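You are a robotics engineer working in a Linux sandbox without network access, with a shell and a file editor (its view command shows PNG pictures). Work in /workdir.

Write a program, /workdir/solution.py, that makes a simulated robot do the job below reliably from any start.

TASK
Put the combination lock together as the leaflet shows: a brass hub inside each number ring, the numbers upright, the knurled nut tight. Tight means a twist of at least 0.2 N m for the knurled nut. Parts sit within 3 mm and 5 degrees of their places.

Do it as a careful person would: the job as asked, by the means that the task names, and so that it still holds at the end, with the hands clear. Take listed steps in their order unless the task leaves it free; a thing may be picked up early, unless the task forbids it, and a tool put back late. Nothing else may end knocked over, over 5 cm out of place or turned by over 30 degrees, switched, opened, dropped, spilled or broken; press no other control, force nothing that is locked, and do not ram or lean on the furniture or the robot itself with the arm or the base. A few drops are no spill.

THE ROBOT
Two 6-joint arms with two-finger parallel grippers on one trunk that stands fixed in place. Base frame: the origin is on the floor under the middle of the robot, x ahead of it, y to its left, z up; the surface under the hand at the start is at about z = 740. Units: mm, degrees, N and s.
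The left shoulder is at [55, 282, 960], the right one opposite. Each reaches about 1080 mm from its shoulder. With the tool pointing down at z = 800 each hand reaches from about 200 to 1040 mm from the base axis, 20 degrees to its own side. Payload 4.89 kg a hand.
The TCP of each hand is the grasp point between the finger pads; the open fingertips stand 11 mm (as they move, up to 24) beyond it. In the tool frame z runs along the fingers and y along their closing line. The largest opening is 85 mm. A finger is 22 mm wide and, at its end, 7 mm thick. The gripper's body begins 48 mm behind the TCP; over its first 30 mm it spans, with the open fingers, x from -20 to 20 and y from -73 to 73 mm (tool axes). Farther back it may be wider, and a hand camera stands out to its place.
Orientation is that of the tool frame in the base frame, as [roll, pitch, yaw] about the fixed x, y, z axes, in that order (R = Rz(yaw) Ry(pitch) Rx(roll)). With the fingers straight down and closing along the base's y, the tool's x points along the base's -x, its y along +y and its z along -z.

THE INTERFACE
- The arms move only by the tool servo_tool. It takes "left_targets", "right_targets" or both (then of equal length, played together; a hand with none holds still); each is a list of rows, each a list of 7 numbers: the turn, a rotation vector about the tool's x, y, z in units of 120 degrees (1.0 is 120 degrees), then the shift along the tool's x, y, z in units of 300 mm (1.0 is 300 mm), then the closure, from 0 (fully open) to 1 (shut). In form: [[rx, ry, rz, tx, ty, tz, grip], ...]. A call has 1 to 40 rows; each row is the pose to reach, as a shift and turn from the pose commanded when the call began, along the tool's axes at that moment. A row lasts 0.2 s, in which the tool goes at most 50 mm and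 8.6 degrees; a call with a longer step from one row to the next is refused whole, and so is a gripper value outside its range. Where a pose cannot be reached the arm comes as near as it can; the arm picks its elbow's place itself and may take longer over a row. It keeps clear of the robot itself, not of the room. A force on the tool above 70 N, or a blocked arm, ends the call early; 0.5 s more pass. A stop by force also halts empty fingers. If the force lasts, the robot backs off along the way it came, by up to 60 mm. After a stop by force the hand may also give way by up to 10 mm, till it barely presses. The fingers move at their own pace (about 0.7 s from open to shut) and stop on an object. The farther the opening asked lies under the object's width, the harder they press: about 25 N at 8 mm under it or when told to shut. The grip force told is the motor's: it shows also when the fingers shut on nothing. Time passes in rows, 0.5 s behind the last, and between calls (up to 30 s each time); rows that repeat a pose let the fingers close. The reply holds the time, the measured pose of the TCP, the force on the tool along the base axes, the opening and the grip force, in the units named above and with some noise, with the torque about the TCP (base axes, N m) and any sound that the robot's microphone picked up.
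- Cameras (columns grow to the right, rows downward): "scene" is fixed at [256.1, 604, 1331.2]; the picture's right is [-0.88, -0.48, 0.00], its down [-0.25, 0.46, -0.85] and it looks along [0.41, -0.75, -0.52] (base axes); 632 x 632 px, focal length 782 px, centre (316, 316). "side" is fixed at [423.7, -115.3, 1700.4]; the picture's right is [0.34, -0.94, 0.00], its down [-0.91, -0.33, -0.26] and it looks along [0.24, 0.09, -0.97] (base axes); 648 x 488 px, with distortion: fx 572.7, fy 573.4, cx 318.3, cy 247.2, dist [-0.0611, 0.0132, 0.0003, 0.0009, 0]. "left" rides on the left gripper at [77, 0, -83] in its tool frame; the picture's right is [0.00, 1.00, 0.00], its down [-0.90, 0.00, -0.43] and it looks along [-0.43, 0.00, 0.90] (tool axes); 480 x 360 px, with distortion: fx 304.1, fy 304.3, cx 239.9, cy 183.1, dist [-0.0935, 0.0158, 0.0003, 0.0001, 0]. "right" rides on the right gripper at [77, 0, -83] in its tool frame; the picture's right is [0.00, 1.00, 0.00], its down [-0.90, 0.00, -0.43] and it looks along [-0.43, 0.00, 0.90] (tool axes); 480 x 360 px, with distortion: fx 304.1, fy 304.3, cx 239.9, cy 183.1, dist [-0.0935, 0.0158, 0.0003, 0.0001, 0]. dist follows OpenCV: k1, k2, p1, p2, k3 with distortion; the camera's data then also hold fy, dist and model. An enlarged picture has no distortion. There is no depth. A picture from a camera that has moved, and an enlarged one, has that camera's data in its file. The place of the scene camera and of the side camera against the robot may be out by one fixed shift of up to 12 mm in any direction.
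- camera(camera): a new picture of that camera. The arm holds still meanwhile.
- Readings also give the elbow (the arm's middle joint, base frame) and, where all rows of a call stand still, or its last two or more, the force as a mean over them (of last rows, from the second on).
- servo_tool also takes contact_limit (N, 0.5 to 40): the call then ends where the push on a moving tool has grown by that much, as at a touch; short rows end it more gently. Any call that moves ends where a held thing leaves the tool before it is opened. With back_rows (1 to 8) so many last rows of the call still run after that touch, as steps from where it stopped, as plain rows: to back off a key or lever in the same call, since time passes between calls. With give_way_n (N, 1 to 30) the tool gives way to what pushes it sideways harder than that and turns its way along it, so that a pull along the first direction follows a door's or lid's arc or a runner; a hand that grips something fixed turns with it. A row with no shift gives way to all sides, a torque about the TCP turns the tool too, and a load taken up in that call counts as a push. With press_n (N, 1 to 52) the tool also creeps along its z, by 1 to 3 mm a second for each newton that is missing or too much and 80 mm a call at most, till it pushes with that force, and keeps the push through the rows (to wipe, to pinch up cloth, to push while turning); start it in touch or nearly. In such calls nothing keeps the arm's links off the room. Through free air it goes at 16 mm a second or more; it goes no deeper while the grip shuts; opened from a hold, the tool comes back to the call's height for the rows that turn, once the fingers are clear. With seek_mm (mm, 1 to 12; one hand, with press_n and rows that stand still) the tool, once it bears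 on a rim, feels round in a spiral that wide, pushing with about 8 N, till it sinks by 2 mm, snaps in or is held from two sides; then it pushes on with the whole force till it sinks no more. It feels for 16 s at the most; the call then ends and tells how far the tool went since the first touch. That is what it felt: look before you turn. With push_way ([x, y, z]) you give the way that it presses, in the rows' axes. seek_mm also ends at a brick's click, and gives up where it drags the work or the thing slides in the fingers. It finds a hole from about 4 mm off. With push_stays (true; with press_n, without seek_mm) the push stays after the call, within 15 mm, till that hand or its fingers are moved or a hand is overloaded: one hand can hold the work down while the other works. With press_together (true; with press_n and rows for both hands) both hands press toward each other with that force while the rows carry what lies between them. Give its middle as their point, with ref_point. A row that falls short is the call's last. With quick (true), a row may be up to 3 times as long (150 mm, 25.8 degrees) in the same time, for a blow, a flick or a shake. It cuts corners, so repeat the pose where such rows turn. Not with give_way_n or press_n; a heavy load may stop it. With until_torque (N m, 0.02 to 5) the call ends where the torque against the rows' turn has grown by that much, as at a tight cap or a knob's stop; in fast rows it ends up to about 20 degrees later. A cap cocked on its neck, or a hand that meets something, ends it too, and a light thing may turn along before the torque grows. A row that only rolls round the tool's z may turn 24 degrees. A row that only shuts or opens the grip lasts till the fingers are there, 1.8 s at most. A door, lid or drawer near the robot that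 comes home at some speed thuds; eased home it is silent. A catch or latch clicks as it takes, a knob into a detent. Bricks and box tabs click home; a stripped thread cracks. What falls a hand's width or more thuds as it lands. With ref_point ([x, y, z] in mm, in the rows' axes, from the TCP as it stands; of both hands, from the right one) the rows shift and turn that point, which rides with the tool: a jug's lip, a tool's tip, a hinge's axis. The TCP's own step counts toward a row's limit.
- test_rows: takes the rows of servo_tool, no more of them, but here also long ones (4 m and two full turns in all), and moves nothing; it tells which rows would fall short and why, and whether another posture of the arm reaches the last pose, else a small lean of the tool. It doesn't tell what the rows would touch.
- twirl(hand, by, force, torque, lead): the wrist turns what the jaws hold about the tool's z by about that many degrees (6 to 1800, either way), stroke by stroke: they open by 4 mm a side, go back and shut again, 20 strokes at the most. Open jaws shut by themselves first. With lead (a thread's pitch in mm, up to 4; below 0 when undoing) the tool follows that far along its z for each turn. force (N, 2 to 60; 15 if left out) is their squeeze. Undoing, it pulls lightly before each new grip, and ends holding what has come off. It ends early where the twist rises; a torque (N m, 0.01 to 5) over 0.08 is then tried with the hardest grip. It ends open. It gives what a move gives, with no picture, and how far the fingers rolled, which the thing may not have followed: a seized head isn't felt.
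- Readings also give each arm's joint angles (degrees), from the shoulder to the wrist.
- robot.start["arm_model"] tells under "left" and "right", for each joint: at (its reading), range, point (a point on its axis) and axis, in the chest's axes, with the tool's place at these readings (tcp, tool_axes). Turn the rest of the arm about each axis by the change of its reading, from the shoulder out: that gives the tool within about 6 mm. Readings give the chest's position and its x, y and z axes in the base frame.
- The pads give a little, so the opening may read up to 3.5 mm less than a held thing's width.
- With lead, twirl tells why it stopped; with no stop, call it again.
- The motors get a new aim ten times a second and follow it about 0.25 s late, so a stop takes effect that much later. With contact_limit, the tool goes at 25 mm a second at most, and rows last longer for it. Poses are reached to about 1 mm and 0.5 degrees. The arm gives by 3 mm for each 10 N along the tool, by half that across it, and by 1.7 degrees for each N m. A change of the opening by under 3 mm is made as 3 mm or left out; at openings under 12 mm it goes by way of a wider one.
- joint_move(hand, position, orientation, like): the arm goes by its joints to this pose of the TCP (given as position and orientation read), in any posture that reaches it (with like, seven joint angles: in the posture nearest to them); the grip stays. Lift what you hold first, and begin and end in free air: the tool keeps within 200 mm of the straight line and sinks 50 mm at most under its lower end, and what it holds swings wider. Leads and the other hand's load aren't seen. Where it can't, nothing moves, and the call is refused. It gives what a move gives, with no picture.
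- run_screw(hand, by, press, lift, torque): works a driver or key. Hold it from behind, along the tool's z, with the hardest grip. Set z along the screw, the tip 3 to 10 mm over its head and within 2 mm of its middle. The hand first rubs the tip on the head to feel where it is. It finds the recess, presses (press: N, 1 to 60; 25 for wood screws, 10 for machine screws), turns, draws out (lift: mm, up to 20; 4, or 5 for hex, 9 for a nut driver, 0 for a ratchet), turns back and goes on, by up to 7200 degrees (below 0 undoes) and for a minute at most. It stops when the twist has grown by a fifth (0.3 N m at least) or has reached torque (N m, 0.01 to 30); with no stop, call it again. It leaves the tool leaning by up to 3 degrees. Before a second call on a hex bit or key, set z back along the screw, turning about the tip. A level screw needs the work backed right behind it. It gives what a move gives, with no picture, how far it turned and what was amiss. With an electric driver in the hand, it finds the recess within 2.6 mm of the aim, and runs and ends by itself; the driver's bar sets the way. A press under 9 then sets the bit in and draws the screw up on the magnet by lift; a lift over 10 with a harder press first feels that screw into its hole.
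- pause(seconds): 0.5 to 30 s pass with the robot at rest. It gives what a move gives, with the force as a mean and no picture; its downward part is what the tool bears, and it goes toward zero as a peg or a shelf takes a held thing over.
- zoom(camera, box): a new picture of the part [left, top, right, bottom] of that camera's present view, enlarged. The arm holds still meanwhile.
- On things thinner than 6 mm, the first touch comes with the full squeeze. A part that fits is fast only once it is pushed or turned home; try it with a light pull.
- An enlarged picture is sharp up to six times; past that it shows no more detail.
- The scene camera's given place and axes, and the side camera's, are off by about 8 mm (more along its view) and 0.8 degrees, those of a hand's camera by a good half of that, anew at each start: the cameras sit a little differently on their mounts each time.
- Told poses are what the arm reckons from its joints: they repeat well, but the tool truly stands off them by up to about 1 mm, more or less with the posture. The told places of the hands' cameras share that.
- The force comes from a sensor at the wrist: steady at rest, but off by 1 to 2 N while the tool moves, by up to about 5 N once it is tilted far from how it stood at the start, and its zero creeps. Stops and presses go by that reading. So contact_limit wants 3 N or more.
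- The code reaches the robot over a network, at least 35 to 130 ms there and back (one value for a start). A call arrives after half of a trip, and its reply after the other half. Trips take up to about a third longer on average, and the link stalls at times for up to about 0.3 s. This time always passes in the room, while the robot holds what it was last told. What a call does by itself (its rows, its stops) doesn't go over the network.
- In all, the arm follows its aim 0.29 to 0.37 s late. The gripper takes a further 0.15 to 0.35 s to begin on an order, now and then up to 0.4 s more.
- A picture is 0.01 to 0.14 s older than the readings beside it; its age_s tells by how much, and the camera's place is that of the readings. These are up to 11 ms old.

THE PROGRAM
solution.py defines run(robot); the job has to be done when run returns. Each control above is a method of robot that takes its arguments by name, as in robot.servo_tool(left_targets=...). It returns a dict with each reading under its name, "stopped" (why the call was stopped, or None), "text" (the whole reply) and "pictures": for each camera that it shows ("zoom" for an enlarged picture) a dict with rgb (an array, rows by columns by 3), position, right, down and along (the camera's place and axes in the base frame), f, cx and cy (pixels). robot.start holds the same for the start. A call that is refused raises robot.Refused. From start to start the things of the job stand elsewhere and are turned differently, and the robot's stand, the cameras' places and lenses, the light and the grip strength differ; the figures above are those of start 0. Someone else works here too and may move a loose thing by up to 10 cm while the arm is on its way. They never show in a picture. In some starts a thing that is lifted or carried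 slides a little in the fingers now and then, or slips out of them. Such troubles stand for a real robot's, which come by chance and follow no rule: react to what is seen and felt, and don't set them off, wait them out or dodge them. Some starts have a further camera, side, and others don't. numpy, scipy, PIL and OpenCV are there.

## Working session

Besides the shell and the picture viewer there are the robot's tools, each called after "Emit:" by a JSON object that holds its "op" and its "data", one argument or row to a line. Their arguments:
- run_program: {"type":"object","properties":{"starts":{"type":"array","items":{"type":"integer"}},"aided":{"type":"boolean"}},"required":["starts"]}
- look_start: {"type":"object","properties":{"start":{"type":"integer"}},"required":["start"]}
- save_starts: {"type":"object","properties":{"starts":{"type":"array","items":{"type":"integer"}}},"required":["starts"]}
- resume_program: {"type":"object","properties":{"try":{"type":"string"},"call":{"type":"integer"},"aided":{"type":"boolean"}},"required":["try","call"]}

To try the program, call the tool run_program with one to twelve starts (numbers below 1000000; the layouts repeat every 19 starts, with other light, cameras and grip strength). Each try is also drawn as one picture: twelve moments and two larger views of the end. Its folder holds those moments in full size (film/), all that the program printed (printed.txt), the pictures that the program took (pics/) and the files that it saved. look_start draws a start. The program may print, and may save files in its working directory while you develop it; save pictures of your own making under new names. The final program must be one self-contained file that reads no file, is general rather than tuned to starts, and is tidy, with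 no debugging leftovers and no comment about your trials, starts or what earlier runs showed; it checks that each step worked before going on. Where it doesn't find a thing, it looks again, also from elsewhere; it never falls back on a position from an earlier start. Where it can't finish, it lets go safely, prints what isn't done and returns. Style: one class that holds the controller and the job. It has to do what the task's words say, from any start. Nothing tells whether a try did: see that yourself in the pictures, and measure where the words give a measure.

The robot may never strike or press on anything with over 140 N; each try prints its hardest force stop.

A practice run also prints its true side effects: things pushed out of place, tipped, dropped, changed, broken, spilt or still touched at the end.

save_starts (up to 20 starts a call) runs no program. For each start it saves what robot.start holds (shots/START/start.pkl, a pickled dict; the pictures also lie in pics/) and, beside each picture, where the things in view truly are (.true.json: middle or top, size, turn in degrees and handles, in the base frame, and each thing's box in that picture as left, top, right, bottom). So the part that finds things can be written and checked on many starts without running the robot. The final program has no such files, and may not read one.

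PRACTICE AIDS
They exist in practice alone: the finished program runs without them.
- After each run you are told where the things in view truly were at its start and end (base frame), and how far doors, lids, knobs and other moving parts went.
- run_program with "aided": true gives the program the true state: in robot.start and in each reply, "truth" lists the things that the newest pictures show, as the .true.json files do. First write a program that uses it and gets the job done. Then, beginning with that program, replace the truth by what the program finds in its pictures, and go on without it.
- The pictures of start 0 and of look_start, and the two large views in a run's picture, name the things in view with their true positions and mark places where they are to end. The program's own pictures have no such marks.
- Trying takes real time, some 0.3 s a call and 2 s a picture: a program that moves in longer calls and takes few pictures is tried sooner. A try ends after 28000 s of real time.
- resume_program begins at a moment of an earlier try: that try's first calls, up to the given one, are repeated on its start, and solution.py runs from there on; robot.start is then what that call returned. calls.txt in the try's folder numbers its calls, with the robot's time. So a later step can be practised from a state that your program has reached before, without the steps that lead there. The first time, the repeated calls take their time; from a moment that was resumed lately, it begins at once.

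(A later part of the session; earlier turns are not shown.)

Emit:
{"op": "run_program", "data": {
  "starts": [1,3,4,7,8,9,12,13]
}}

```text
start 1: the program ran to its end; ended at 783 s after 361 calls; force stops 0; side effects: none; picture: runs/019_start1/film.png
truly, at the start (base frame, mm): brass hub middle [684.0, 125.0, 754.0], turned -60.0 degrees; number ring middle [568.0, -93.0, 754.0], turned 1.0 degrees; brass hub middle [659.0, -85.0, 754.0], turned 55.0 degrees; number ring middle [749.0, 133.0, 745.0], turned -61.0 degrees; brass hub middle [747.0, 71.0, 745.0], turned -61.0 degrees; number ring middle [646.0, 67.0, 754.0], turned 10.0 degrees; brass hub middle [680.0, 1.0, 754.0], turned -136.0 degrees; number ring middle [737.0, -26.0, 750.0], turned -141.0 degrees; thrust washer middle [520.0, 55.0, 759.0], turned -90.0 degrees; end collar middle [526.0, 206.0, 755.0], turned 147.0 degrees; knurled nut middle [544.0, -164.0, 756.0], turned -45.0 degrees; lock barrel middle [615.0, -20.0, 808.0], turned -90.0 degrees; lock board middle [600.0, -20.0, 757.0], turned -90.0 degrees; yellow t-shirt middle [673.0, -471.0, 772.0], its own corners (two of the hem, then the upper outer ends) [[594.0, -475.0, 741.0], [666.0, -467.0, 741.0], [722.0, -569.0, 741.0], [618.0, -394.0, 741.0]], the middle of its top edge [757.0, -493.0, 745.0], 20% lying open; lock leaflet middle [884.0, -20.0, 873.0], turned -90.0 degrees
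truly, at the end (base frame, mm): brass hub middle [600.0, -20.0, 804.0], turned -63.0 degrees; number ring middle [600.0, -19.0, 826.0], turned -42.0 degrees; brass hub middle [600.0, -20.0, 826.0], turned 55.0 degrees; number ring middle [600.0, -20.0, 815.0], turned -65.0 degrees; brass hub middle [600.0, -20.0, 815.0], turned -69.0 degrees; number ring middle [600.0, -19.0, 804.0], turned 8.0 degrees; brass hub middle [600.0, -20.0, 837.0], turned -126.0 degrees; number ring middle [600.0, -19.0, 837.0], turned -145.0 degrees; thrust washer middle [600.0, -20.0, 844.0], turned 132.0 degrees; end collar middle [600.0, -20.0, 851.0], turned 144.0 degrees; knurled nut middle [600.0, -20.0, 864.0], turned -66.0 degrees; yellow t-shirt middle [673.0, -471.0, 772.0], its own corners (two of the hem, then the upper outer ends) [[594.0, -475.0, 741.0], [666.0, -467.0, 741.0], [722.0, -569.0, 741.0], [618.0, -394.0, 741.0]], the middle of its top edge [757.0, -493.0, 745.0], 20% lying open; new gear middle [540.0, -750.0, 767.0], turned -90.0 degrees
Trouble: injected.
Trouble: the washer lay too flat to be gripped and was slid to the board's edge.
Trouble: stopped in row 6 (left hand): the held thing left the tool; the commanded pose is now the measured one.
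Trouble: stopped in row 3 (left hand): the held thing left the tool; the commanded pose is now the measured one.
Trouble: the washer lay too flat to be gripped and was slid to the board's edge.
The lock is put together and the nut is tight.

start 3: the program ran to its end; ended at 1026 s after 389 calls; force stops 0; side effects: lk nut is still touched; picture: runs/019_start3/film.png
truly, at the start (base frame, mm): brass hub middle [622.0, -56.0, 754.0], turned 106.0 degrees; number ring middle [725.0, -15.0, 753.0], turned 132.0 degrees; brass hub middle [605.0, -96.0, 754.0], turned -61.0 degrees; number ring middle [606.0, 307.0, 754.0], turned -178.0 degrees; brass hub middle [746.0, -75.0, 745.0], turned 81.0 degrees; number ring middle [723.0, 229.0, 754.0], turned 82.0 degrees; brass hub middle [706.0, 112.0, 754.0], turned 142.0 degrees; number ring middle [639.0, 243.0, 754.0], turned 13.0 degrees; thrust washer middle [520.0, 205.0, 759.0], turned -90.0 degrees; end collar middle [525.0, 103.0, 755.0], turned 100.0 degrees; knurled nut middle [434.0, 85.0, 747.0], turned 78.0 degrees; yellow t-shirt middle [673.0, -321.0, 772.0], its own corners (two of the hem, then the upper outer ends) [[594.0, -325.0, 741.0], [666.0, -317.0, 741.0], [722.0, -419.0, 741.0], [618.0, -244.0, 741.0]], the middle of its top edge [757.0, -343.0, 745.0], 20% lying open; lock barrel middle [615.0, 130.0, 808.0], turned -90.0 degrees; lock board middle [600.0, 130.0, 757.0], turned -90.0 degrees; lock leaflet middle [884.0, 130.0, 873.0], turned -90.0 degrees
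truly, at the end (base frame, mm): brass hub middle [601.0, 130.0, 837.0], turned 92.0 degrees; number ring middle [602.0, 130.0, 826.0], turned 135.0 degrees; brass hub middle [601.0, 130.0, 826.0], turned -88.0 degrees; number ring middle [602.0, 130.0, 815.0], turned 180.0 degrees; brass hub middle [601.0, 130.0, 804.0], turned 78.0 degrees; number ring middle [602.0, 130.0, 837.0], turned 68.0 degrees; brass hub middle [601.0, 130.0, 815.0], turned 130.0 degrees; number ring middle [601.0, 130.0, 804.0], turned 14.0 degrees; thrust washer middle [601.0, 130.0, 844.0], turned 23.0 degrees; end collar middle [601.0, 130.0, 851.0], turned -153.0 degrees; knurled nut middle [601.0, 130.0, 869.0], turned -62.0 degrees; lock barrel middle [615.0, 130.0, 808.0], turned -90.0 degrees; lock board middle [600.0, 130.0, 757.0], turned -90.0 degrees; lock leaflet middle [884.0, 130.0, 873.0], turned -90.0 degrees; new gear middle [540.0, -600.0, 767.0], turned -90.0 degrees; yellow t-shirt middle [673.0, -321.0, 772.0], its own corners (two of the hem, then the upper outer ends) [[594.0, -325.0, 741.0], [666.0, -317.0, 741.0], [722.0, -419.0, 741.0], [618.0, -244.0, 741.0]], the middle of its top edge [757.0, -343.0, 745.0], 20% lying open
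Trouble: injected.
Trouble: the nut only spun round and was taken off again.
Trouble: the nut is no longer where it was.
Trouble: the nut only spun round and was taken off again.
TIME UP

start 4: the program ran to its end; ended at 721 s after 305 calls; force stops 0; side effects: none; picture: runs/019_start4/film.png
truly, at the start (base frame, mm): brass hub middle [722.0, 196.0, 754.0], turned 143.0 degrees; number ring middle [799.0, 7.0, 754.0], turned 2.0 degrees; brass hub middle [730.0, -34.0, 754.0], turned 96.0 degrees; number ring middle [843.0, 109.0, 745.0], turned -73.0 degrees; brass hub middle [854.0, 316.0, 745.0], turned 13.0 degrees; number ring middle [804.0, 173.0, 754.0], turned 20.0 degrees; brass hub middle [756.0, 64.0, 754.0], turned 84.0 degrees; number ring middle [679.0, 355.0, 754.0], turned 144.0 degrees; thrust washer middle [620.0, 205.0, 759.0], turned -90.0 degrees; end collar middle [616.0, -118.0, 755.0], turned 78.0 degrees; knurled nut middle [515.0, 285.0, 747.0], turned 123.0 degrees; lock barrel middle [715.0, 130.0, 808.0], turned -90.0 degrees; lock board middle [700.0, 130.0, 757.0], turned -90.0 degrees
truly, at the end (base frame, mm): brass hub middle [700.0, 130.0, 826.0], turned -151.0 degrees; number ring middle [701.0, 130.0, 837.0], turned 5.0 degrees; brass hub middle [700.0, 130.0, 815.0], turned 111.0 degrees; number ring middle [701.0, 130.0, 826.0], turned -76.0 degrees; brass hub middle [700.0, 130.0, 804.0], turned 21.0 degrees; number ring middle [700.0, 130.0, 815.0], turned 20.0 degrees; brass hub middle [700.0, 130.0, 837.0], turned -89.0 degrees; number ring middle [700.0, 130.0, 804.0], turned 143.0 degrees; thrust washer middle [700.0, 130.0, 844.0], turned -94.0 degrees; end collar middle [700.0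, 130.0, 851.0], turned 69.0 degrees; knurled nut middle [700.0, 130.0, 864.0], turned 94.0 degrees; new gear middle [640.0, -600.0, 767.0], turned -90.0 degrees
Trouble: stopped in row 3 (left hand): the held thing left the tool; the commanded pose is now the measured one.
Trouble: injected.
The lock is put together and the nut is tight.

start 7: the program ran to its end; ended at 769 s after 333 calls; force stops 0; side effects: none; picture: runs/019_start7/film.png
truly, at the start (base frame, mm): brass hub middle [900.0, -6.0, 745.0], turned 9.0 degrees; number ring middle [737.0, 129.0, 754.0], turned 87.0 degrees; brass hub middle [879.0, -81.0, 750.0], turned 38.0 degrees; number ring middle [822.0, 137.0, 754.0], turned -100.0 degrees; brass hub middle [823.0, 71.0, 754.0], turned 18.0 degrees; number ring middle [790.0, -33.0, 754.0], turned -57.0 degrees; brass hub middle [867.0, -152.0, 754.0], turned 30.0 degrees; number ring middle [711.0, 226.0, 754.0], turned 133.0 degrees; thrust washer middle [670.0, 105.0, 759.0], turned -90.0 degrees; end collar middle [565.0, -152.0, 746.0], turned 102.0 degrees; knurled nut middle [527.0, -52.0, 747.0], turned -46.0 degrees; lock barrel middle [765.0, 30.0, 808.0], turned -90.0 degrees; lock board middle [750.0, 30.0, 757.0], turned -90.0 degrees
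truly, at the end (base frame, mm): brass hub middle [751.0, 30.0, 826.0], turned 7.0 degrees; number ring middle [751.0, 29.0, 804.0], turned 85.0 degrees; brass hub middle [750.0, 30.0, 837.0], turned 19.0 degrees; number ring middle [750.0, 30.0, 815.0], turned -102.0 degrees; brass hub middle [750.0, 30.0, 804.0], turned 20.0 degrees; number ring middle [749.0, 29.0, 837.0], turned -24.0 degrees; brass hub middle [750.0, 30.0, 815.0], turned 21.0 degrees; number ring middle [750.0, 30.0, 826.0], turned 132.0 degrees; thrust washer middle [750.0, 29.0, 844.0], turned -7.0 degrees; end collar middle [750.0, 30.0, 851.0], turned 63.0 degrees; knurled nut middle [750.0, 30.0, 864.0], turned -71.0 degrees
Trouble: injected.
Trouble: injected.
The lock is put together and the nut is tight.

start 8: the program ran to its end; ended at 1471 s after 556 calls; force stops 0; side effects: none; picture: runs/019_start8/film.png
truly, at the start (base frame, mm): brass hub middle [723.0, 97.0, 754.0], turned 118.0 degrees; number ring middle [778.0, 199.0, 751.0], turned -22.0 degrees; brass hub middle [803.0, -136.0, 745.0], turned 157.0 degrees; number ring middle [680.0, -55.0, 754.0], turned 88.0 degrees; brass hub middle [702.0, 195.0, 754.0], turned 131.0 degrees; number ring middle [761.0, -43.0, 754.0], turned 49.0 degrees; brass hub middle [639.0, -122.0, 754.0], turned -34.0 degrees; number ring middle [613.0, 205.0, 754.0], turned -149.0 degrees; thrust washer middle [570.0, 105.0, 759.0], turned -90.0 degrees; end collar middle [458.0, 50.0, 746.0], turned -55.0 degrees; knurled nut middle [562.0, -224.0, 756.0], turned -164.0 degrees; yellow t-shirt middle [723.0, -420.0, 772.0], its own corners (two of the hem, then the upper outer ends) [[644.0, -425.0, 741.0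], [716.0, -416.0, 741.0], [772.0, -519.0, 741.0], [668.0, -344.0, 741.0]], the middle of its top edge [807.0, -443.0, 745.0], 20% lying open; lock barrel middle [665.0, 30.0, 808.0], turned -90.0 degrees; lock board middle [650.0, 30.0, 757.0], turned -90.0 degrees
truly, at the end (base frame, mm): brass hub middle [650.0, 31.0, 815.0], turned 113.0 degrees; number ring middle [650.0, 31.0, 815.0], turned -23.0 degrees; brass hub middle [650.0, 30.0, 837.0], turned 158.0 degrees; number ring middle [649.0, 30.0, 837.0], turned 114.0 degrees; brass hub middle [650.0, 30.0, 804.0], turned 130.0 degrees; number ring middle [651.0, 30.0, 826.0], turned 49.0 degrees; brass hub middle [650.0, 31.0, 826.0], turned -32.0 degrees; number ring middle [650.0, 31.0, 804.0], turned -150.0 degrees; thrust washer middle [703.0, 22.0, 750.0], turned -70.0 degrees; end collar middle [458.0, 50.0, 746.0], turned -55.0 degrees; knurled nut middle [562.0, -224.0, 756.0], turned -164.0 degrees; lock barrel middle [665.0, 30.0, 808.0], turned -90.0 degrees; lock board middle [650.0, 30.0, 757.0], turned -90.0 degrees; lock leaflet middle [934.0, 30.0, 873.0], turned -90.0 degrees
Trouble: injected.
Trouble: the ring is no longer where it was.
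Trouble: injected.
Trouble: no washer was found that can be gripped.
Trouble: the washer is hemmed in.
Trouble: no washer was found that can be gripped.
Trouble: the washer is hemmed in.
Trouble: no washer was found that can be gripped.
Trouble: the washer is hemmed in.
Trouble: no washer was found that can be gripped.
Trouble: the washer is hemmed in.
Trouble: no washer was found that can be gripped.
Trouble: the washer is hemmed in.
Trouble: no washer was found that can be gripped.
TIME UP

start 9: the program ran to its end; ended at 1112 s after 399 calls; force stops 0; side effects: none; picture: runs/019_start9/film.png
truly, at the start (base frame, mm): brass hub middle [708.0, 15.0, 754.0], turned -72.0 degrees; number ring middle [570.0, -8.0, 754.0], turned 84.0 degrees; brass hub middle [666.0, 25.0, 754.0], turned 64.0 degrees; number ring middle [718.0, 123.0, 754.0], turned -116.0 degrees; brass hub middle [727.0, 183.0, 750.0], turned 114.0 degrees; number ring middle [695.0, 276.0, 754.0], turned 167.0 degrees; brass hub middle [610.0, 218.0, 754.0], turned 58.0 degrees; number ring middle [594.0, 305.0, 754.0], turned 98.0 degrees; thrust washer middle [520.0, 155.0, 759.0], turned -90.0 degrees; end collar middle [374.0, 20.0, 746.0], turned -146.0 degrees; knurled nut middle [517.0, -4.0, 756.0], turned 73.0 degrees; lock leaflet middle [867.0, 164.0, 873.0], turned -91.0 degrees; lock barrel middle [615.0, 80.0, 808.0], turned -90.0 degrees; lock board middle [600.0, 80.0, 757.0], turned -90.0 degrees
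truly, at the end (base frame, mm): brass hub middle [600.0, 80.0, 826.0], turned -73.0 degrees; number ring middle [600.0, 79.0, 837.0], turned 48.0 degrees; brass hub middle [600.0, 80.0, 815.0], turned 62.0 degrees; number ring middle [600.0, 80.0, 804.0], turned -116.0 degrees; brass hub middle [601.0, 80.0, 837.0], turned 61.0 degrees; number ring middle [601.0, 79.0, 815.0], turned 163.0 degrees; brass hub middle [600.0, 80.0, 804.0], turned 56.0 degrees; number ring middle [600.0, 79.0, 826.0], turned 93.0 degrees; thrust washer middle [601.0, 80.0, 844.0], turned -76.0 degrees; end collar middle [600.0, 80.0, 851.0], turned -179.0 degrees; knurled nut middle [600.0, 80.0, 865.0], turned -7.0 degrees; lock barrel middle [615.0, 80.0, 808.0], turned -92.0 degrees; lock board middle [600.0, 80.0, 757.0], turned -90.0 degrees; lock leaflet middle [867.0, 164.0, 873.0], turned -91.0 degrees
Trouble: the nut only spun round and was taken off again.
TIME UP

start 12: the program ran to its end; ended at 1482 s after 641 calls; force stops 0; side effects: none; picture: runs/019_start12/film.png
truly, at the start (base frame, mm): brass hub middle [615.0, -69.0, 754.0], turned 1.0 degrees; number ring middle [781.0, 109.0, 751.0], turned -169.0 degrees; brass hub middle [682.0, 91.0, 754.0], turned -7.0 degrees; number ring middle [638.0, 44.0, 754.0], turned -12.0 degrees; brass hub middle [759.0, -126.0, 754.0], turned -51.0 degrees; number ring middle [750.0, -2.0, 754.0], turned 163.0 degrees; brass hub middle [792.0, -55.0, 745.0], turned 42.0 degrees; number ring middle [795.0, 207.0, 745.0], turned 163.0 degrees; thrust washer middle [570.0, 55.0, 759.0], turned -90.0 degrees; end collar middle [496.0, -229.0, 746.0], turned 163.0 degrees; knurled nut middle [455.0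, -88.0, 747.0], turned 179.0 degrees; yellow t-shirt middle [723.0, -471.0, 772.0], its own corners (two of the hem, then the upper outer ends) [[644.0, -475.0, 741.0], [716.0, -467.0, 741.0], [772.0, -569.0, 741.0], [668.0, -394.0, 741.0]], the middle of its top edge [807.0, -493.0, 745.0], 20% lying open; lock barrel middle [665.0, -20.0, 808.0], turned -90.0 degrees; lock board middle [650.0, -20.0, 757.0], turned -90.0 degrees; lock leaflet middle [934.0, -20.0, 873.0], turned -90.0 degrees
truly, at the end (base frame, mm): brass hub middle [717.0, 5.0, 759.0], turned 42.0 degrees; number ring middle [781.0, 109.0, 751.0], turned -169.0 degrees; brass hub middle [650.0, -20.0, 804.0], turned -8.0 degrees; number ring middle [650.0, -20.0, 826.0], turned 60.0 degrees; brass hub middle [650.0, -20.0, 826.0], turned -52.0 degrees; number ring middle [649.0, -20.0, 815.0], turned 174.0 degrees; brass hub middle [650.0, -20.0, 815.0], turned 41.0 degrees; number ring middle [651.0, -20.0, 804.0], turned 161.0 degrees; thrust washer middle [570.0, 55.0, 759.0], turned -90.0 degrees; end collar middle [496.0, -229.0, 746.0], turned 163.0 degrees; knurled nut middle [455.0, -88.0, 747.0], turned 179.0 degrees; lock barrel middle [665.0, -20.0, 808.0], turned -90.0 degrees; yellow t-shirt middle [723.0, -471.0, 772.0], its own corners (two of the hem, then the upper outer ends) [[644.0, -475.0, 741.0], [716.0, -467.0, 741.0], [772.0, -569.0, 741.0], [668.0, -394.0, 741.0]], the middle of its top edge [807.0, -493.0, 745.0], 20% lying open; lock board middle [650.0, -20.0, 757.0], turned -90.0 degrees; new gear middle [590.0, -750.0, 767.0], turned -90.0 degrees
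Trouble: injected.
Trouble: no hub was found that can be gripped.
Trouble: no hub was found that can be gripped.
Trouble: no hub was found that can be gripped.
Trouble: no hub was found that can be gripped.
Trouble: no hub was found that can be gripped.
Trouble: no hub was found that can be gripped.
Trouble: no hub was found that can be gripped.
Trouble: no hub was found that can be gripped.
Trouble: no hub was found that can be gripped.
Trouble: no hub was found that can be gripped.
Trouble: no hub was found that can be gripped.
Trouble: no hub was found that can be gripped.
TIME UP

start 13: the program ran to its end; ended at 1522 s after 542 calls; force stops 0; side effects: none; picture: runs/019_start13/film.png
truly, at the start (base frame, mm): brass hub middle [602.0, -142.0, 754.0], turned -31.0 degrees; number ring middle [707.0, 201.0, 754.0], turned -99.0 degrees; brass hub middle [728.0, -196.0, 750.0], turned 64.0 degrees; number ring middle [687.0, 52.0, 754.0], turned 39.0 degrees; brass hub middle [709.0, -16.0, 754.0], turned -10.0 degrees; number ring middle [626.0, 109.0, 754.0], turned -3.0 degrees; brass hub middle [623.0, -186.0, 754.0], turned -132.0 degrees; number ring middle [734.0, 128.0, 750.0], turned -143.0 degrees; thrust washer middle [520.0, 105.0, 759.0], turned -90.0 degrees; end collar middle [538.0, 224.0, 755.0], turned -147.0 degrees; knurled nut middle [536.0, -38.0, 756.0], turned -116.0 degrees; yellow t-shirt middle [673.0, -421.0, 772.0], its own corners (two of the hem, then the upper outer ends) [[594.0, -425.0, 741.0], [666.0, -417.0, 741.0], [722.0, -519.0, 741.0], [618.0, -344.0, 741.0]], the middle of its top edge [757.0, -443.0, 745.0], 20% lying open; scrap tray middle [680.0, -660.0, 752.0], turned -90.0 degrees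; lock barrel middle [615.0, 30.0, 808.0], turned -90.0 degrees; new gear middle [540.0, -700.0, 767.0], turned -90.0 degrees; lock leaflet middle [875.0, 78.0, 873.0], turned -90.0 degrees
truly, at the end (base frame, mm): brass hub middle [600.0, 30.0, 815.0], turned -30.0 degrees; number ring middle [600.0, 30.0, 804.0], turned -100.0 degrees; brass hub middle [600.0, 30.0, 837.0], turned 68.0 degrees; number ring middle [600.0, 29.0, 826.0], turned 100.0 degrees; brass hub middle [600.0, 30.0, 804.0], turned -12.0 degrees; number ring middle [601.0, 30.0, 815.0], turned -32.0 degrees; brass hub middle [600.0, 30.0, 826.0], turned -132.0 degrees; number ring middle [600.0, 30.0, 837.0], turned -145.0 degrees; thrust washer middle [581.0, 68.0, 764.0], turned -27.0 degrees; end collar middle [538.0, 224.0, 755.0], turned -147.0 degrees; knurled nut middle [536.0, -38.0, 756.0], turned -116.0 degrees; lock barrel middle [615.0, 30.0, 808.0], turned -90.0 degrees; yellow t-shirt middle [673.0, -421.0, 772.0], its own corners (two of the hem, then the upper outer ends) [[594.0, -425.0, 741.0], [666.0, -417.0, 741.0], [722.0, -519.0, 741.0], [618.0, -344.0, 741.0]], the middle of its top edge [757.0, -443.0, 745.0], 20% lying open; lock board middle [600.0, 30.0, 757.0], turned -90.0 degrees; new gear middle [540.0, -700.0, 767.0], turned -90.0 degrees; scrap tray middle [680.0, -660.0, 752.0], turned -90.0 degrees
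Trouble: stopped in row 7 (left hand): the held thing left the tool; the commanded pose is now the measured one.
Trouble: injected.
Trouble: no washer was found that can be gripped.
Trouble: no washer was found that can be gripped.
TIME UP
```

```bash
cd /workdir; ls; wc -l dev/main.py dev/hooks.py solution.py; ls runs | tail -20
```

```text
dev
pics
runs
shots
solution.py
start0
tr.py
  1196 dev/main.py
    80 dev/hooks.py
  1335 solution.py
  2611 total
016_start4
016_start5
016_start7
016_start8
017_start4
017_start5
017_start7
017_start8
018_start1
018_start13
018_start4
018_start7
019_start1
019_start12
019_start13
019_start3
019_start4
019_start7
019_start8
019_start9
```

```bash
cd /workdir; sed -n 1,420p dev/main.py
```

```text
"""Puts the combination lock together: four hubs and rings, washer, collar and knurled nut.

Every part, and the barrel too, is a turned shape. Its outline is fitted to the edges in
enlarged hand-camera pictures, which gives its place on the bench, in the fingers and on
the spindle. Units are mm, degrees, N and N m.
"""
from functools import lru_cache
from itertools import product
from types import SimpleNamespace

import cv2
import numpy as np
from scipy.ndimage import gaussian_filter1d, map_coordinates
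from scipy.optimize import least_squares
from scipy.spatial import cKDTree
from scipy.spatial.transform import Rotation

UP = np.array([0.0, 0.0, 1.0])
HANDS = {"left": 1, "right": -1}

# Outer radius, outer and inner radius of the flat face, bore radius, height.
SHAPES = {
    "hub": (10.4, 9.5, 7.15, 6.37, 11.0),
    "ring": (18.0, 17.2, 11.95, 10.95, 11.0),
    "washer": (16.33, 16.33, 6.74, 6.74, 1.9),
    "collar": (18.0, 17.2, 7.42, 6.4, 12.0),
    "nut": (13.9, 13.0, 6.12, 5.3, 14.0),
}
# The leaflet's order, with the height of each part's seat over the barrel's shoulder.
STEPS = [(kind, 11.0 * level) for level in range(4) for kind in ("hub", "ring")]
STEPS += [("washer", 44.0), ("collar", 46.0), ("nut", 58.0)]
ONE_WAY_UP = ("ring", "nut")

SPINDLE_LENGTH = 69.0
BOARD_SIZE = np.array([240.0, 540.0])
BOARD_THICKNESS = 9.0
TIP_OVER_BOARD = 118.5
TABLE_Z = 740.0
LEAFLET_WIDTH, LEAFLET_DEPTH, LEAFLET_HEIGHT = 420.0, 193.0, 265.0
THREAD_PITCH = 1.5
NUT_TORQUE = 0.36

FULL_OPENING = 85.0
FINGER_ROOM = 9.0
FORK_OPENING = 16.0
MAX_LEAN, MAX_YAW = 45.0, 112.0
NEAREST_X = 270.0
# What it costs a grasp to keep only so many times the hand's least clearance.
SLACK_COSTS = {2.5: 0.0, 1.2: 1.0, 0.5: 4.0}
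FAINT_FIT, POOR_FIT, FAIR_FIT, SURE_FIT = 0.18, 0.34, 0.42, 0.58
ATTEMPTS, PATIENCE_S = 16, 1500.0
TROUBLES = (RuntimeError, ValueError, cv2.error)


class LockAssembler:
    """The controller of both arms and the job that they do."""

    def __init__(self, robot):
        self.robot = robot
        self.reading = dict(robot.start)
        self.aim = {hand: self.pose(hand) for hand in HANDS}
        self.opening = {hand: FULL_OPENING for hand in HANDS}
        self.lens = {hand: self.read_lens(hand) for hand in HANDS}
        self.mount = {hand: np.zeros(6) for hand in HANDS}
        self.active = None
        self.held = None
        self.tip = None
        self.tip_z = {hand: TABLE_Z + BOARD_THICKNESS + TIP_OVER_BOARD for hand in HANDS}
        self.board_axes = np.eye(2)
        self.leaflet = None
        self.washer_bar = None
        self.parts = []
        self.bad_grasps = []
        self.done = 0
        self.maybe_on_spindle = False

    # ------------------------------------------------------------------ geometry

    @staticmethod
    def unit(v):
        return v / np.linalg.norm(v, axis=-1, keepdims=True)

    @staticmethod
    def turn(rotvec):
        return Rotation.from_rotvec(rotvec, degrees=True).as_matrix()

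    @staticmethod
    def rotvec(matrix):
        return Rotation.from_matrix(matrix).as_rotvec(degrees=True)

    @staticmethod
    def angle(a, b):
        return np.degrees(np.arccos(np.clip(a @ b, -1, 1)))

    def frame(self, axis):
        """Axes whose third one is the given direction."""
        x = self.unit(np.cross([0, 1, 0] if abs(axis[1]) < 0.9 else [1, 0, 0], axis))
        return np.column_stack([x, np.cross(axis, x), axis])

    def down(self, yaw=0.0, lean=0.0):
        """Tool axes with the fingers down; a positive lean lowers the camera's side."""
        return self.turn(yaw * UP) @ self.turn([0, -lean, 0]) @ np.diag([-1.0, 1.0, -1.0])

    @staticmethod
    def lean_for(axis):
        """The lean of the hand that sets upright an axis given in the tool frame."""
        return np.degrees(np.arctan2(-axis[0], -axis[2]))

    @staticmethod
    def fingertip(opening):
        """How far the fingertips stand beyond the TCP."""
        return np.sqrt(57.15 ** 2 - (opening / 2 - 6.1) ** 2) - 33.15

    # -------------------------------------------------------------------- motion

    def call(self, control, **arguments):
        try:
            reply = getattr(self.robot, control)(**arguments)
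        except self.robot.Refused as refusal:
            raise RuntimeError(f"{control} was refused: {refusal}") from refusal
        self.reading.update(reply)
        return reply

    def pose(self, hand):
        axes = Rotation.from_euler("xyz", self.reading[hand + "_orientation"], degrees=True)
        return np.array(self.reading[hand + "_position"], float), axes.as_matrix()

    @staticmethod
    def reaches(hand, position, axes):
        """Whether the arm gets to this pose without stretching its elbow out."""
        wrist = position - 242 * axes[:, 2] - [60, 420 * HANDS[hand], 960]
        out = np.sqrt(max(wrist[:2] @ wrist[:2] - 137 ** 2, 1))
        heading = np.arctan2(wrist[1], wrist[0]) + HANDS[hand] * np.arctan2(137, out)
        link = np.array([-axes[2, 2], axes[:2, 2] @ [np.cos(heading), np.sin(heading)]])
        span = np.linalg.norm([out, wrist[2]] - 100 * link / np.linalg.norm(link))
        return 250 < span < 800

    def gets_down_to(self, hand, position, axes):
        """Whether the arm reaches a pose on the bench and the way down to it."""
        return all(self.reaches(hand, position + lift * UP, axes) for lift in (0, 155))

    def move(self, hand, position, axes=None, step=45.0, **options):
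        """Moves in a straight line. Returns True if a touch that was asked for ended it."""
        start, start_axes = self.aim[hand]
        axes = start_axes if axes is None else axes
        shift = (position - start) @ start_axes
        twist = self.rotvec(start_axes.T @ axes)
        count = np.ceil(max(np.linalg.norm(shift) / step, np.linalg.norm(twist) / 8, 1))
        count = int(min(count, 39))
        closure = float(np.clip(1 - self.opening[hand] / FULL_OPENING, 0, 1))
        rows = [[*(twist * part / 120).tolist(), *(shift * part / 300).tolist(), closure]
                for part in np.minimum(np.arange(1, count + 2) / count, 1)]
        stopped = self.call("servo_tool", **{hand + "_targets": rows}, **options)["stopped"]
        got, got_axes = self.aim[hand] = self.pose(hand)
        if stopped:
            if options and "as was asked" in stopped:
                return True
            raise RuntimeError(stopped)
        miss, tilt = got - position, self.rotvec(axes.T @ got_axes)
        if np.linalg.norm(miss) > 4 or np.linalg.norm(tilt) > 3:
            raise RuntimeError(f"the {hand} arm fell short of its aim")
        # Each move ends a little off at random, so the readings only trim the known aim.
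        self.aim[hand] = position + 0.25 * miss, axes @ self.turn(0.25 * tilt)
        return False

    def set_fingers(self, hand, opening):
        self.opening[hand] = opening
        row = [0.0] * 6 + [float(np.clip(1 - opening / FULL_OPENING, 0, 1))]
        if self.call("servo_tool", **{hand + "_targets": [row] * 2})["stopped"]:
            self.aim[hand] = self.pose(hand)

    def rise(self, hand):
        """Goes straight up until the fingers and what they hold clear the spindle."""
        position = self.aim[hand][0]
        lack = self.tip_z[hand] + 50 - position[2]
        if lack > 3:
            self.move(hand, position + lack * UP, step=25)

    def travel(self, hand, position, axes):
        """Goes up, across and down, with the other hand out of the way."""
        if self.active not in (None, hand):
            self.park(self.active)
        self.active = hand
        self.rise(hand)
        now, now_axes = self.aim[hand]
        joints = self.reading[hand + "_joint angles"]
        yaw = HANDS[hand] * (joints[-1] - joints[0])
        if abs(yaw - np.degrees(np.arctan2(-axes[0, 1], axes[1, 1]))) > 140:
            # The short way round might wind the wrist up to its stop.
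            self.move(hand, now, now_axes @ self.turn(np.clip(yaw, -170, 170) * UP))
        lack = max(self.tip_z[hand] + 50 - position[2], 0)
        self.move(hand, position + lack * UP, axes)
        if lack:
            self.move(hand, position, step=20)

    def park(self, hand):
        self.rise(hand)
        self.move(hand, np.array([430, 470 * HANDS[hand], 1050]), self.down())
        self.active = None

    def hands_for(self, point):
        """The free hands, or the one that holds a part; the handier one first."""
        if self.held:
            return [self.held.hand]
        return sorted(HANDS, key=lambda hand: -HANDS[hand] * point[1] - 60 * (hand == self.active))

    def view(self, point, height, yaw=0.0):
        """Brings a hand over a point so that its camera sees it. Returns that hand, if any."""
        for lean, hand in product((0, 10, 20, 30), self.hands_for(point)):
            axes = self.down(yaw, lean)
            position = point - height * axes[:, 2]
            if self.reaches(hand, position, axes):
                self.travel(hand, position, axes)
                return hand
        return None

    # ------------------------------------------------------------------ pictures

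    def read_lens(self, hand):
        """The hand camera's lens and its given place in the tool frame."""
        picture = self.robot.start["pictures"].get(hand)
        picture = picture or self.call("camera", camera=hand)["pictures"][hand]
        position, axes = self.pose(hand)
        view = np.column_stack([picture[name] for name in ("right", "down", "along")])
        return SimpleNamespace(
            eye=(picture["position"] - position) @ axes, axes=axes.T @ view, f=picture["f"],
            centre=np.array([picture["cx"], picture["cy"]]), bend=picture.get("dist", [0, 0]),
            size=np.array(picture["rgb"].shape[1::-1], float))

    def shoot(self, hand, point, radius):
        """An enlarged picture of what lies within a radius of a point, with its edges."""
        lens, mount = self.lens[hand], self.mount[hand]
        position, axes = self.pose(hand)
        local = (((point - position) @ axes - lens.eye) @ lens.axes - mount[:3]) @ self.turn(mount[3:])
        slope = local[:2] / local[2]
        spread = slope @ slope
        middle = lens.centre + lens.f * slope * (1 + lens.bend[0] * spread + lens.bend[1] * spread ** 2)
        half = lens.size * np.clip(radius * lens.f / local[2] / lens.size[1], 1 / 12, 1 / 2)
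        middle = np.clip(middle, half, lens.size - half)
        box = np.clip([middle - half, middle + half], 0, lens.size).ravel().tolist()
        return self.develop(self.call("zoom", camera=hand, box=box)["pictures"]["zoom"], mount)

    def develop(self, raw, mount):
        given = np.column_stack([raw[name] for name in ("right", "down", "along")])
        given = Rotation.from_matrix(given).as_matrix()
        picture = SimpleNamespace(
            rgb=np.ascontiguousarray(raw["rgb"]), f=raw["f"], centre=np.array([raw["cx"], raw["cy"]]),
            given_eye=np.array(raw["position"], float), given_axes=given,
            eye=raw["position"] + given @ mount[:3], axes=given @ self.turn(mount[3:]))
        picture.edges, picture.normals, picture.contrast = self.find_edges(picture.rgb)
        return picture

    @staticmethod
    def gradient(rgb, blur):
        """The steepest colour channel's gradient, with dark tones stretched."""
        tones = cv2.GaussianBlur(np.sqrt(rgb.astype(np.float32) + 6), (0, 0), blur)
        gx, gy = cv2.Sobel(tones, -1, 1, 0) / 8, cv2.Sobel(tones, -1, 0, 1) / 8
        channel = (gx * gx + gy * gy).argmax(2)[..., None]
        return [np.take_along_axis(g, channel, 2)[..., 0] for g in (gx, gy)]

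    def find_edges(self, rgb):
        """Edge points to a fraction of a pixel, their normals (to the light) and contrast."""
        gx, gy = self.gradient(rgb, 1.0)
        y, x = np.nonzero(cv2.Canny((gx * 1000).astype(np.int16), (gy * 1000).astype(np.int16),
                                    70, 140, L2gradient=True))
        points, normals = np.column_stack([x, y]), self.unit(np.column_stack([gx[y, x], gy[y, x]]))
        before, at, after = [map_coordinates(np.hypot(gx, gy), (points + side * normals).T[::-1], order=1)
                             for side in (-1, 0, 1)]
        peak = (before - after) / (2 * np.minimum(before + after - 2 * at, -1e-6))
        return points + normals * np.clip(peak, -0.7, 0.7)[:, None], normals, at

    @staticmethod
    def project(picture, points):
        local = (points - picture.eye) @ picture.axes
        return local[..., :2] / local[..., 2:] * picture.f + picture.centre

    @staticmethod
    def to_plane(picture, pixels, z):
        rays = np.insert((pixels - picture.centre) / picture.f, 2, 1, axis=-1) @ picture.axes.T
        return picture.eye + rays * (z - picture.eye[2]) / np.minimum(rays[..., 2:], -0.05)

    def flat_edges(self, picture, z):
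        """The picture's edges laid on a level plane: places, normals and lengths there."""
        places = self.to_plane(picture, picture.edges, z)[:, :2]
        along, across = [self.to_plane(picture, picture.edges + step, z)[:, :2] - places
                         for step in (picture.normals[:, ::-1] * [1, -1], picture.normals)]
        normals = self.unit(along[:, ::-1] * [1, -1] + 1e-9)
        normals *= np.sign((normals * across).sum(1))[:, None]
        return places, normals, np.minimum(np.linalg.norm(along, axis=1), 4)

    # ------------------------------------------------------ fitting turned shapes

    @staticmethod
    def part_profile(kind):
        """The corners (radius, height) of a part's section, about its middle."""
        radius, outer, inner, bore, height = SHAPES[kind]
        top = [(bore, height / 2 - (inner - bore)), (inner, height / 2),
               (outer, height / 2), (radius, height / 2 - (radius - outer))]
        return tuple(dict.fromkeys(top + [(r, -z) for r, z in reversed(top)]))

    def barrel_profile(self):
        """The section of as much of the barrel as is still bare, about the spindle's tip."""
        bare = SPINDLE_LENGTH - STEPS[self.done][1] - 11 * (STEPS[self.done][0] == "ring")
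        corners = [(0, 0), (4, 0), (4, -1.5), (5, -2.3), (5, -10.5)]
        if bare > 12:
            corners += [(5.97, -11.8), (5.97, -bare)]
        if not self.done:
            corners += [(18, -bare), (18, -87)]
        return tuple(corners + [(0, corners[-1][1])])

    @staticmethod
    @lru_cache(maxsize=None)
    def solid(profile):
        """A mask of the section's inside, in cells of 0.05 mm, starting 100 mm down."""
        mask = np.zeros((2400, 400), np.uint8)
        cv2.fillPoly(mask, [np.round((np.array(profile) + [0, 100]) * 20).astype(np.int32)], 1)
        return cv2.erode(mask, np.ones((3, 3), np.uint8)) > 0

    def outline(self, picture, profile, centre, axis, count):
        """Points on the shape's visible edges: in space, in pixels, their normals, lengths."""
        axes = self.frame(axis)
        eye = (picture.eye - centre) @ axes
        around = np.linspace(0, 2 * np.pi, count, endpoint=False)
        spokes = np.column_stack([np.cos(around), np.sin(around), 0 * around])
        away, points, steps = np.hypot(*eye[:2]), [], []
        for (r, z), (next_r, next_z) in zip(profile, profile[1:] + profile[:1]):
            if r > 0:
                points.append(r * spokes + z * UP)
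                steps.append(np.cross(UP, spokes) * r * 2 * np.pi / count)
            if r == next_r and z - next_z > 3 and 0 < r < away:
                heights = np.linspace(z, next_z, int((z - next_z) * count / 60))[:, None] * UP
                for side in np.arctan2(eye[1], eye[0]) + np.arccos(r / away) * np.array([-1, 1]):
                    points.append(heights + [r * np.cos(side), r * np.sin(side), 0])
                    steps.append(np.broadcast_to(heights[1] - heights[0], heights.shape))
        points, steps = np.vstack(points), np.vstack(steps)
        rays = points[:, None] + self.unit(eye - points)[:, None] * np.geomspace(0.4, 70, 26)[:, None]
        rows = np.clip(rays[..., 2] * 20 + 2000.5, 0, 2399).astype(int)
        columns = np.minimum(np.hypot(rays[..., 0], rays[..., 1]) * 20 + 0.5, 399).astype(int)
        seen = ~self.solid(profile)[rows, columns].any(1)
        points = centre + points[seen] @ axes.T
        pixels = self.project(picture, points)
        along = self.project(picture, points + steps[seen] @ axes.T) - pixels + 1e-9
        return points, pixels, self.unit(along[:, ::-1] * [1, -1]), np.linalg.norm(along, axis=1)

    @staticmethod
    def doubled(normals):
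        """Directions at twice their angle, so that opposite ones count as the same."""
        x, y = normals.T
        return np.column_stack([x * x - y * y, 2 * x * y])

    def search(self, picture, profile, centre, axes, reach, depths):
        """Slides the outline over the picture; gives (score, centre, axis), best first."""
        distance = np.linalg.norm(centre - picture.eye)
        scale = min(1, 2.6 * distance / picture.f)
        small = SimpleNamespace(eye=picture.eye, axes=picture.axes, f=picture.f * scale,
                                centre=(picture.centre + 0.5) * scale - 0.5)
        gx, gy = self.gradient(cv2.resize(picture.rgb, None, fx=scale, fy=scale,
                                          interpolation=cv2.INTER_AREA), 0.7)
        field = np.dstack([gx * gx - gy * gy, 2 * gx * gy]) / (gx * gx + gy * gy + 0.04)[..., None]
        border, span, found = 500, int(reach * small.f / distance) + 1, []
        field = cv2.copyMakeBorder(cv2.GaussianBlur(field, (0, 0), 0.7), *[border] * 4, cv2.BORDER_CONSTANT)
        for axis, depth in product(axes, depths):
            guess = centre + self.unit(centre - picture.eye) * depth
            _, pixels, normals, lengths = self.outline(small, profile, guess, axis, 120)
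            cells = np.round(pixels).astype(int)
            width, height = np.ptp(cells, axis=0) + 1
            template = np.zeros((height, width, 2), np.float32)
            np.add.at(template, tuple((cells - cells.min(0)).T[::-1]),
                      self.doubled(normals) * lengths[:, None] / lengths.sum())
            x, y = cells.min(0) - span + border
            window = field[max(y, 0):y + height + 2 * span, max(x, 0):x + width + 2 * span]
            if window.shape[:2] == (height + 2 * span, width + 2 * span):
                _, score, _, at = cv2.minMaxLoc(cv2.matchTemplate(window, template, cv2.TM_CCORR))
                size = (guess - picture.eye) @ picture.axes[:, 2] / small.f
                found.append((score, guess + picture.axes[:, :2] @ np.subtract(at, span) * size, axis))
        return sorted(found, key=lambda entry: -entry[0])

    def refine(self, picture, profile, centre, axis, tilt_play):
        """Pulls the outline onto the edges; the score is the share of it that lies on one."""
        first_axis, scale = axis, picture.f / np.linalg.norm(centre - picture.eye)
        for width in (1, 0.8, 0.6, 0.45, 0.35, 0.25, 0.2, 0.15, 0.12, 0.12):
            gate = max(width * scale, 0.9)
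            points, pixels, normals, lengths = self.outline(picture, profile, centre, axis, 300)
            distance, match = cKDTree(np.hstack([pixels, self.doubled(normals) * gate * 1.5])).query(
                np.hstack([picture.edges, self.doubled(picture.normals) * gate * 1.5]),
                distance_upper_bound=gate + 2.5)
            edge = np.flatnonzero(np.isfinite(distance))
            match = match[edge]
            error = ((picture.edges[edge] - pixels[match]) * normals[match]).sum(1)
            keep = (abs(error) < gate) & (abs((picture.normals[edge] * normals[match]).sum(1)) > 0.94)
            if keep.sum() < 20:
                return SimpleNamespace(centre=centre, axis=axis, score=0.0)
            edge, match, error = edge[keep], match[keep], error[keep]
            hinges = self.frame(axis)[:, :2].T
            motions = [*np.eye(3), *(np.cross(hinge, points[match] - centre) for hinge in hinges)]
            slopes = np.column_stack([
                ((self.project(picture, points[match] + 1e-3 * motion) - pixels[match])
                 * normals[match]).sum(1) * 1e3 for motion in motions])
            closeness = 1 - (error / gate) ** 2
            weights = closeness ** 2 * np.minimum(picture.contrast[edge] / 0.4, 1) / (20 * gate)
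            stiffness = np.radians(tilt_play) ** -2
            change = np.linalg.solve(
                slopes.T @ (slopes * weights[:, None]) + np.diag([0.01] * 3 + [stiffness] * 2),
                slopes.T @ (weights * error) + np.r_[0, 0, 0, hinges @ np.cross(axis, first_axis) * stiffness])
            centre = centre + change[:3]
            axis = self.unit(axis + np.cross(change[3:] @ hinges, axis))
        return SimpleNamespace(centre=centre, axis=axis, score=closeness.sum() / lengths.sum())

    def locate(self, picture, profile, centre, axes, reach, depths=(-4, 0, 4), tilt_play=15.0, enough=POOR_FIT):
        """The best fit of a shape near a guess, or None."""
        fits = [self.refine(picture, profile, guess, axis, tilt_play)
                for _, guess, axis in self.search(picture, profile, centre, axes, reach, depths)[:4]]
        best = max(fits, key=lambda fit: fit.score, default=None)
        return best if best and best.score > enough else None

    def locate_barrel(self, picture, guess):
        """The barrel's outline changes much with its place, so a rough fit is taken as a new guess."""
        profile = self.barrel_profile()
        rough = self.locate(picture, profile, guess, [UP], 25, range(-18, 19, 6), tilt_play=0.3, enough=0)
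        return rough and self.locate(picture, profile, rough.centre, [UP], 4)
```

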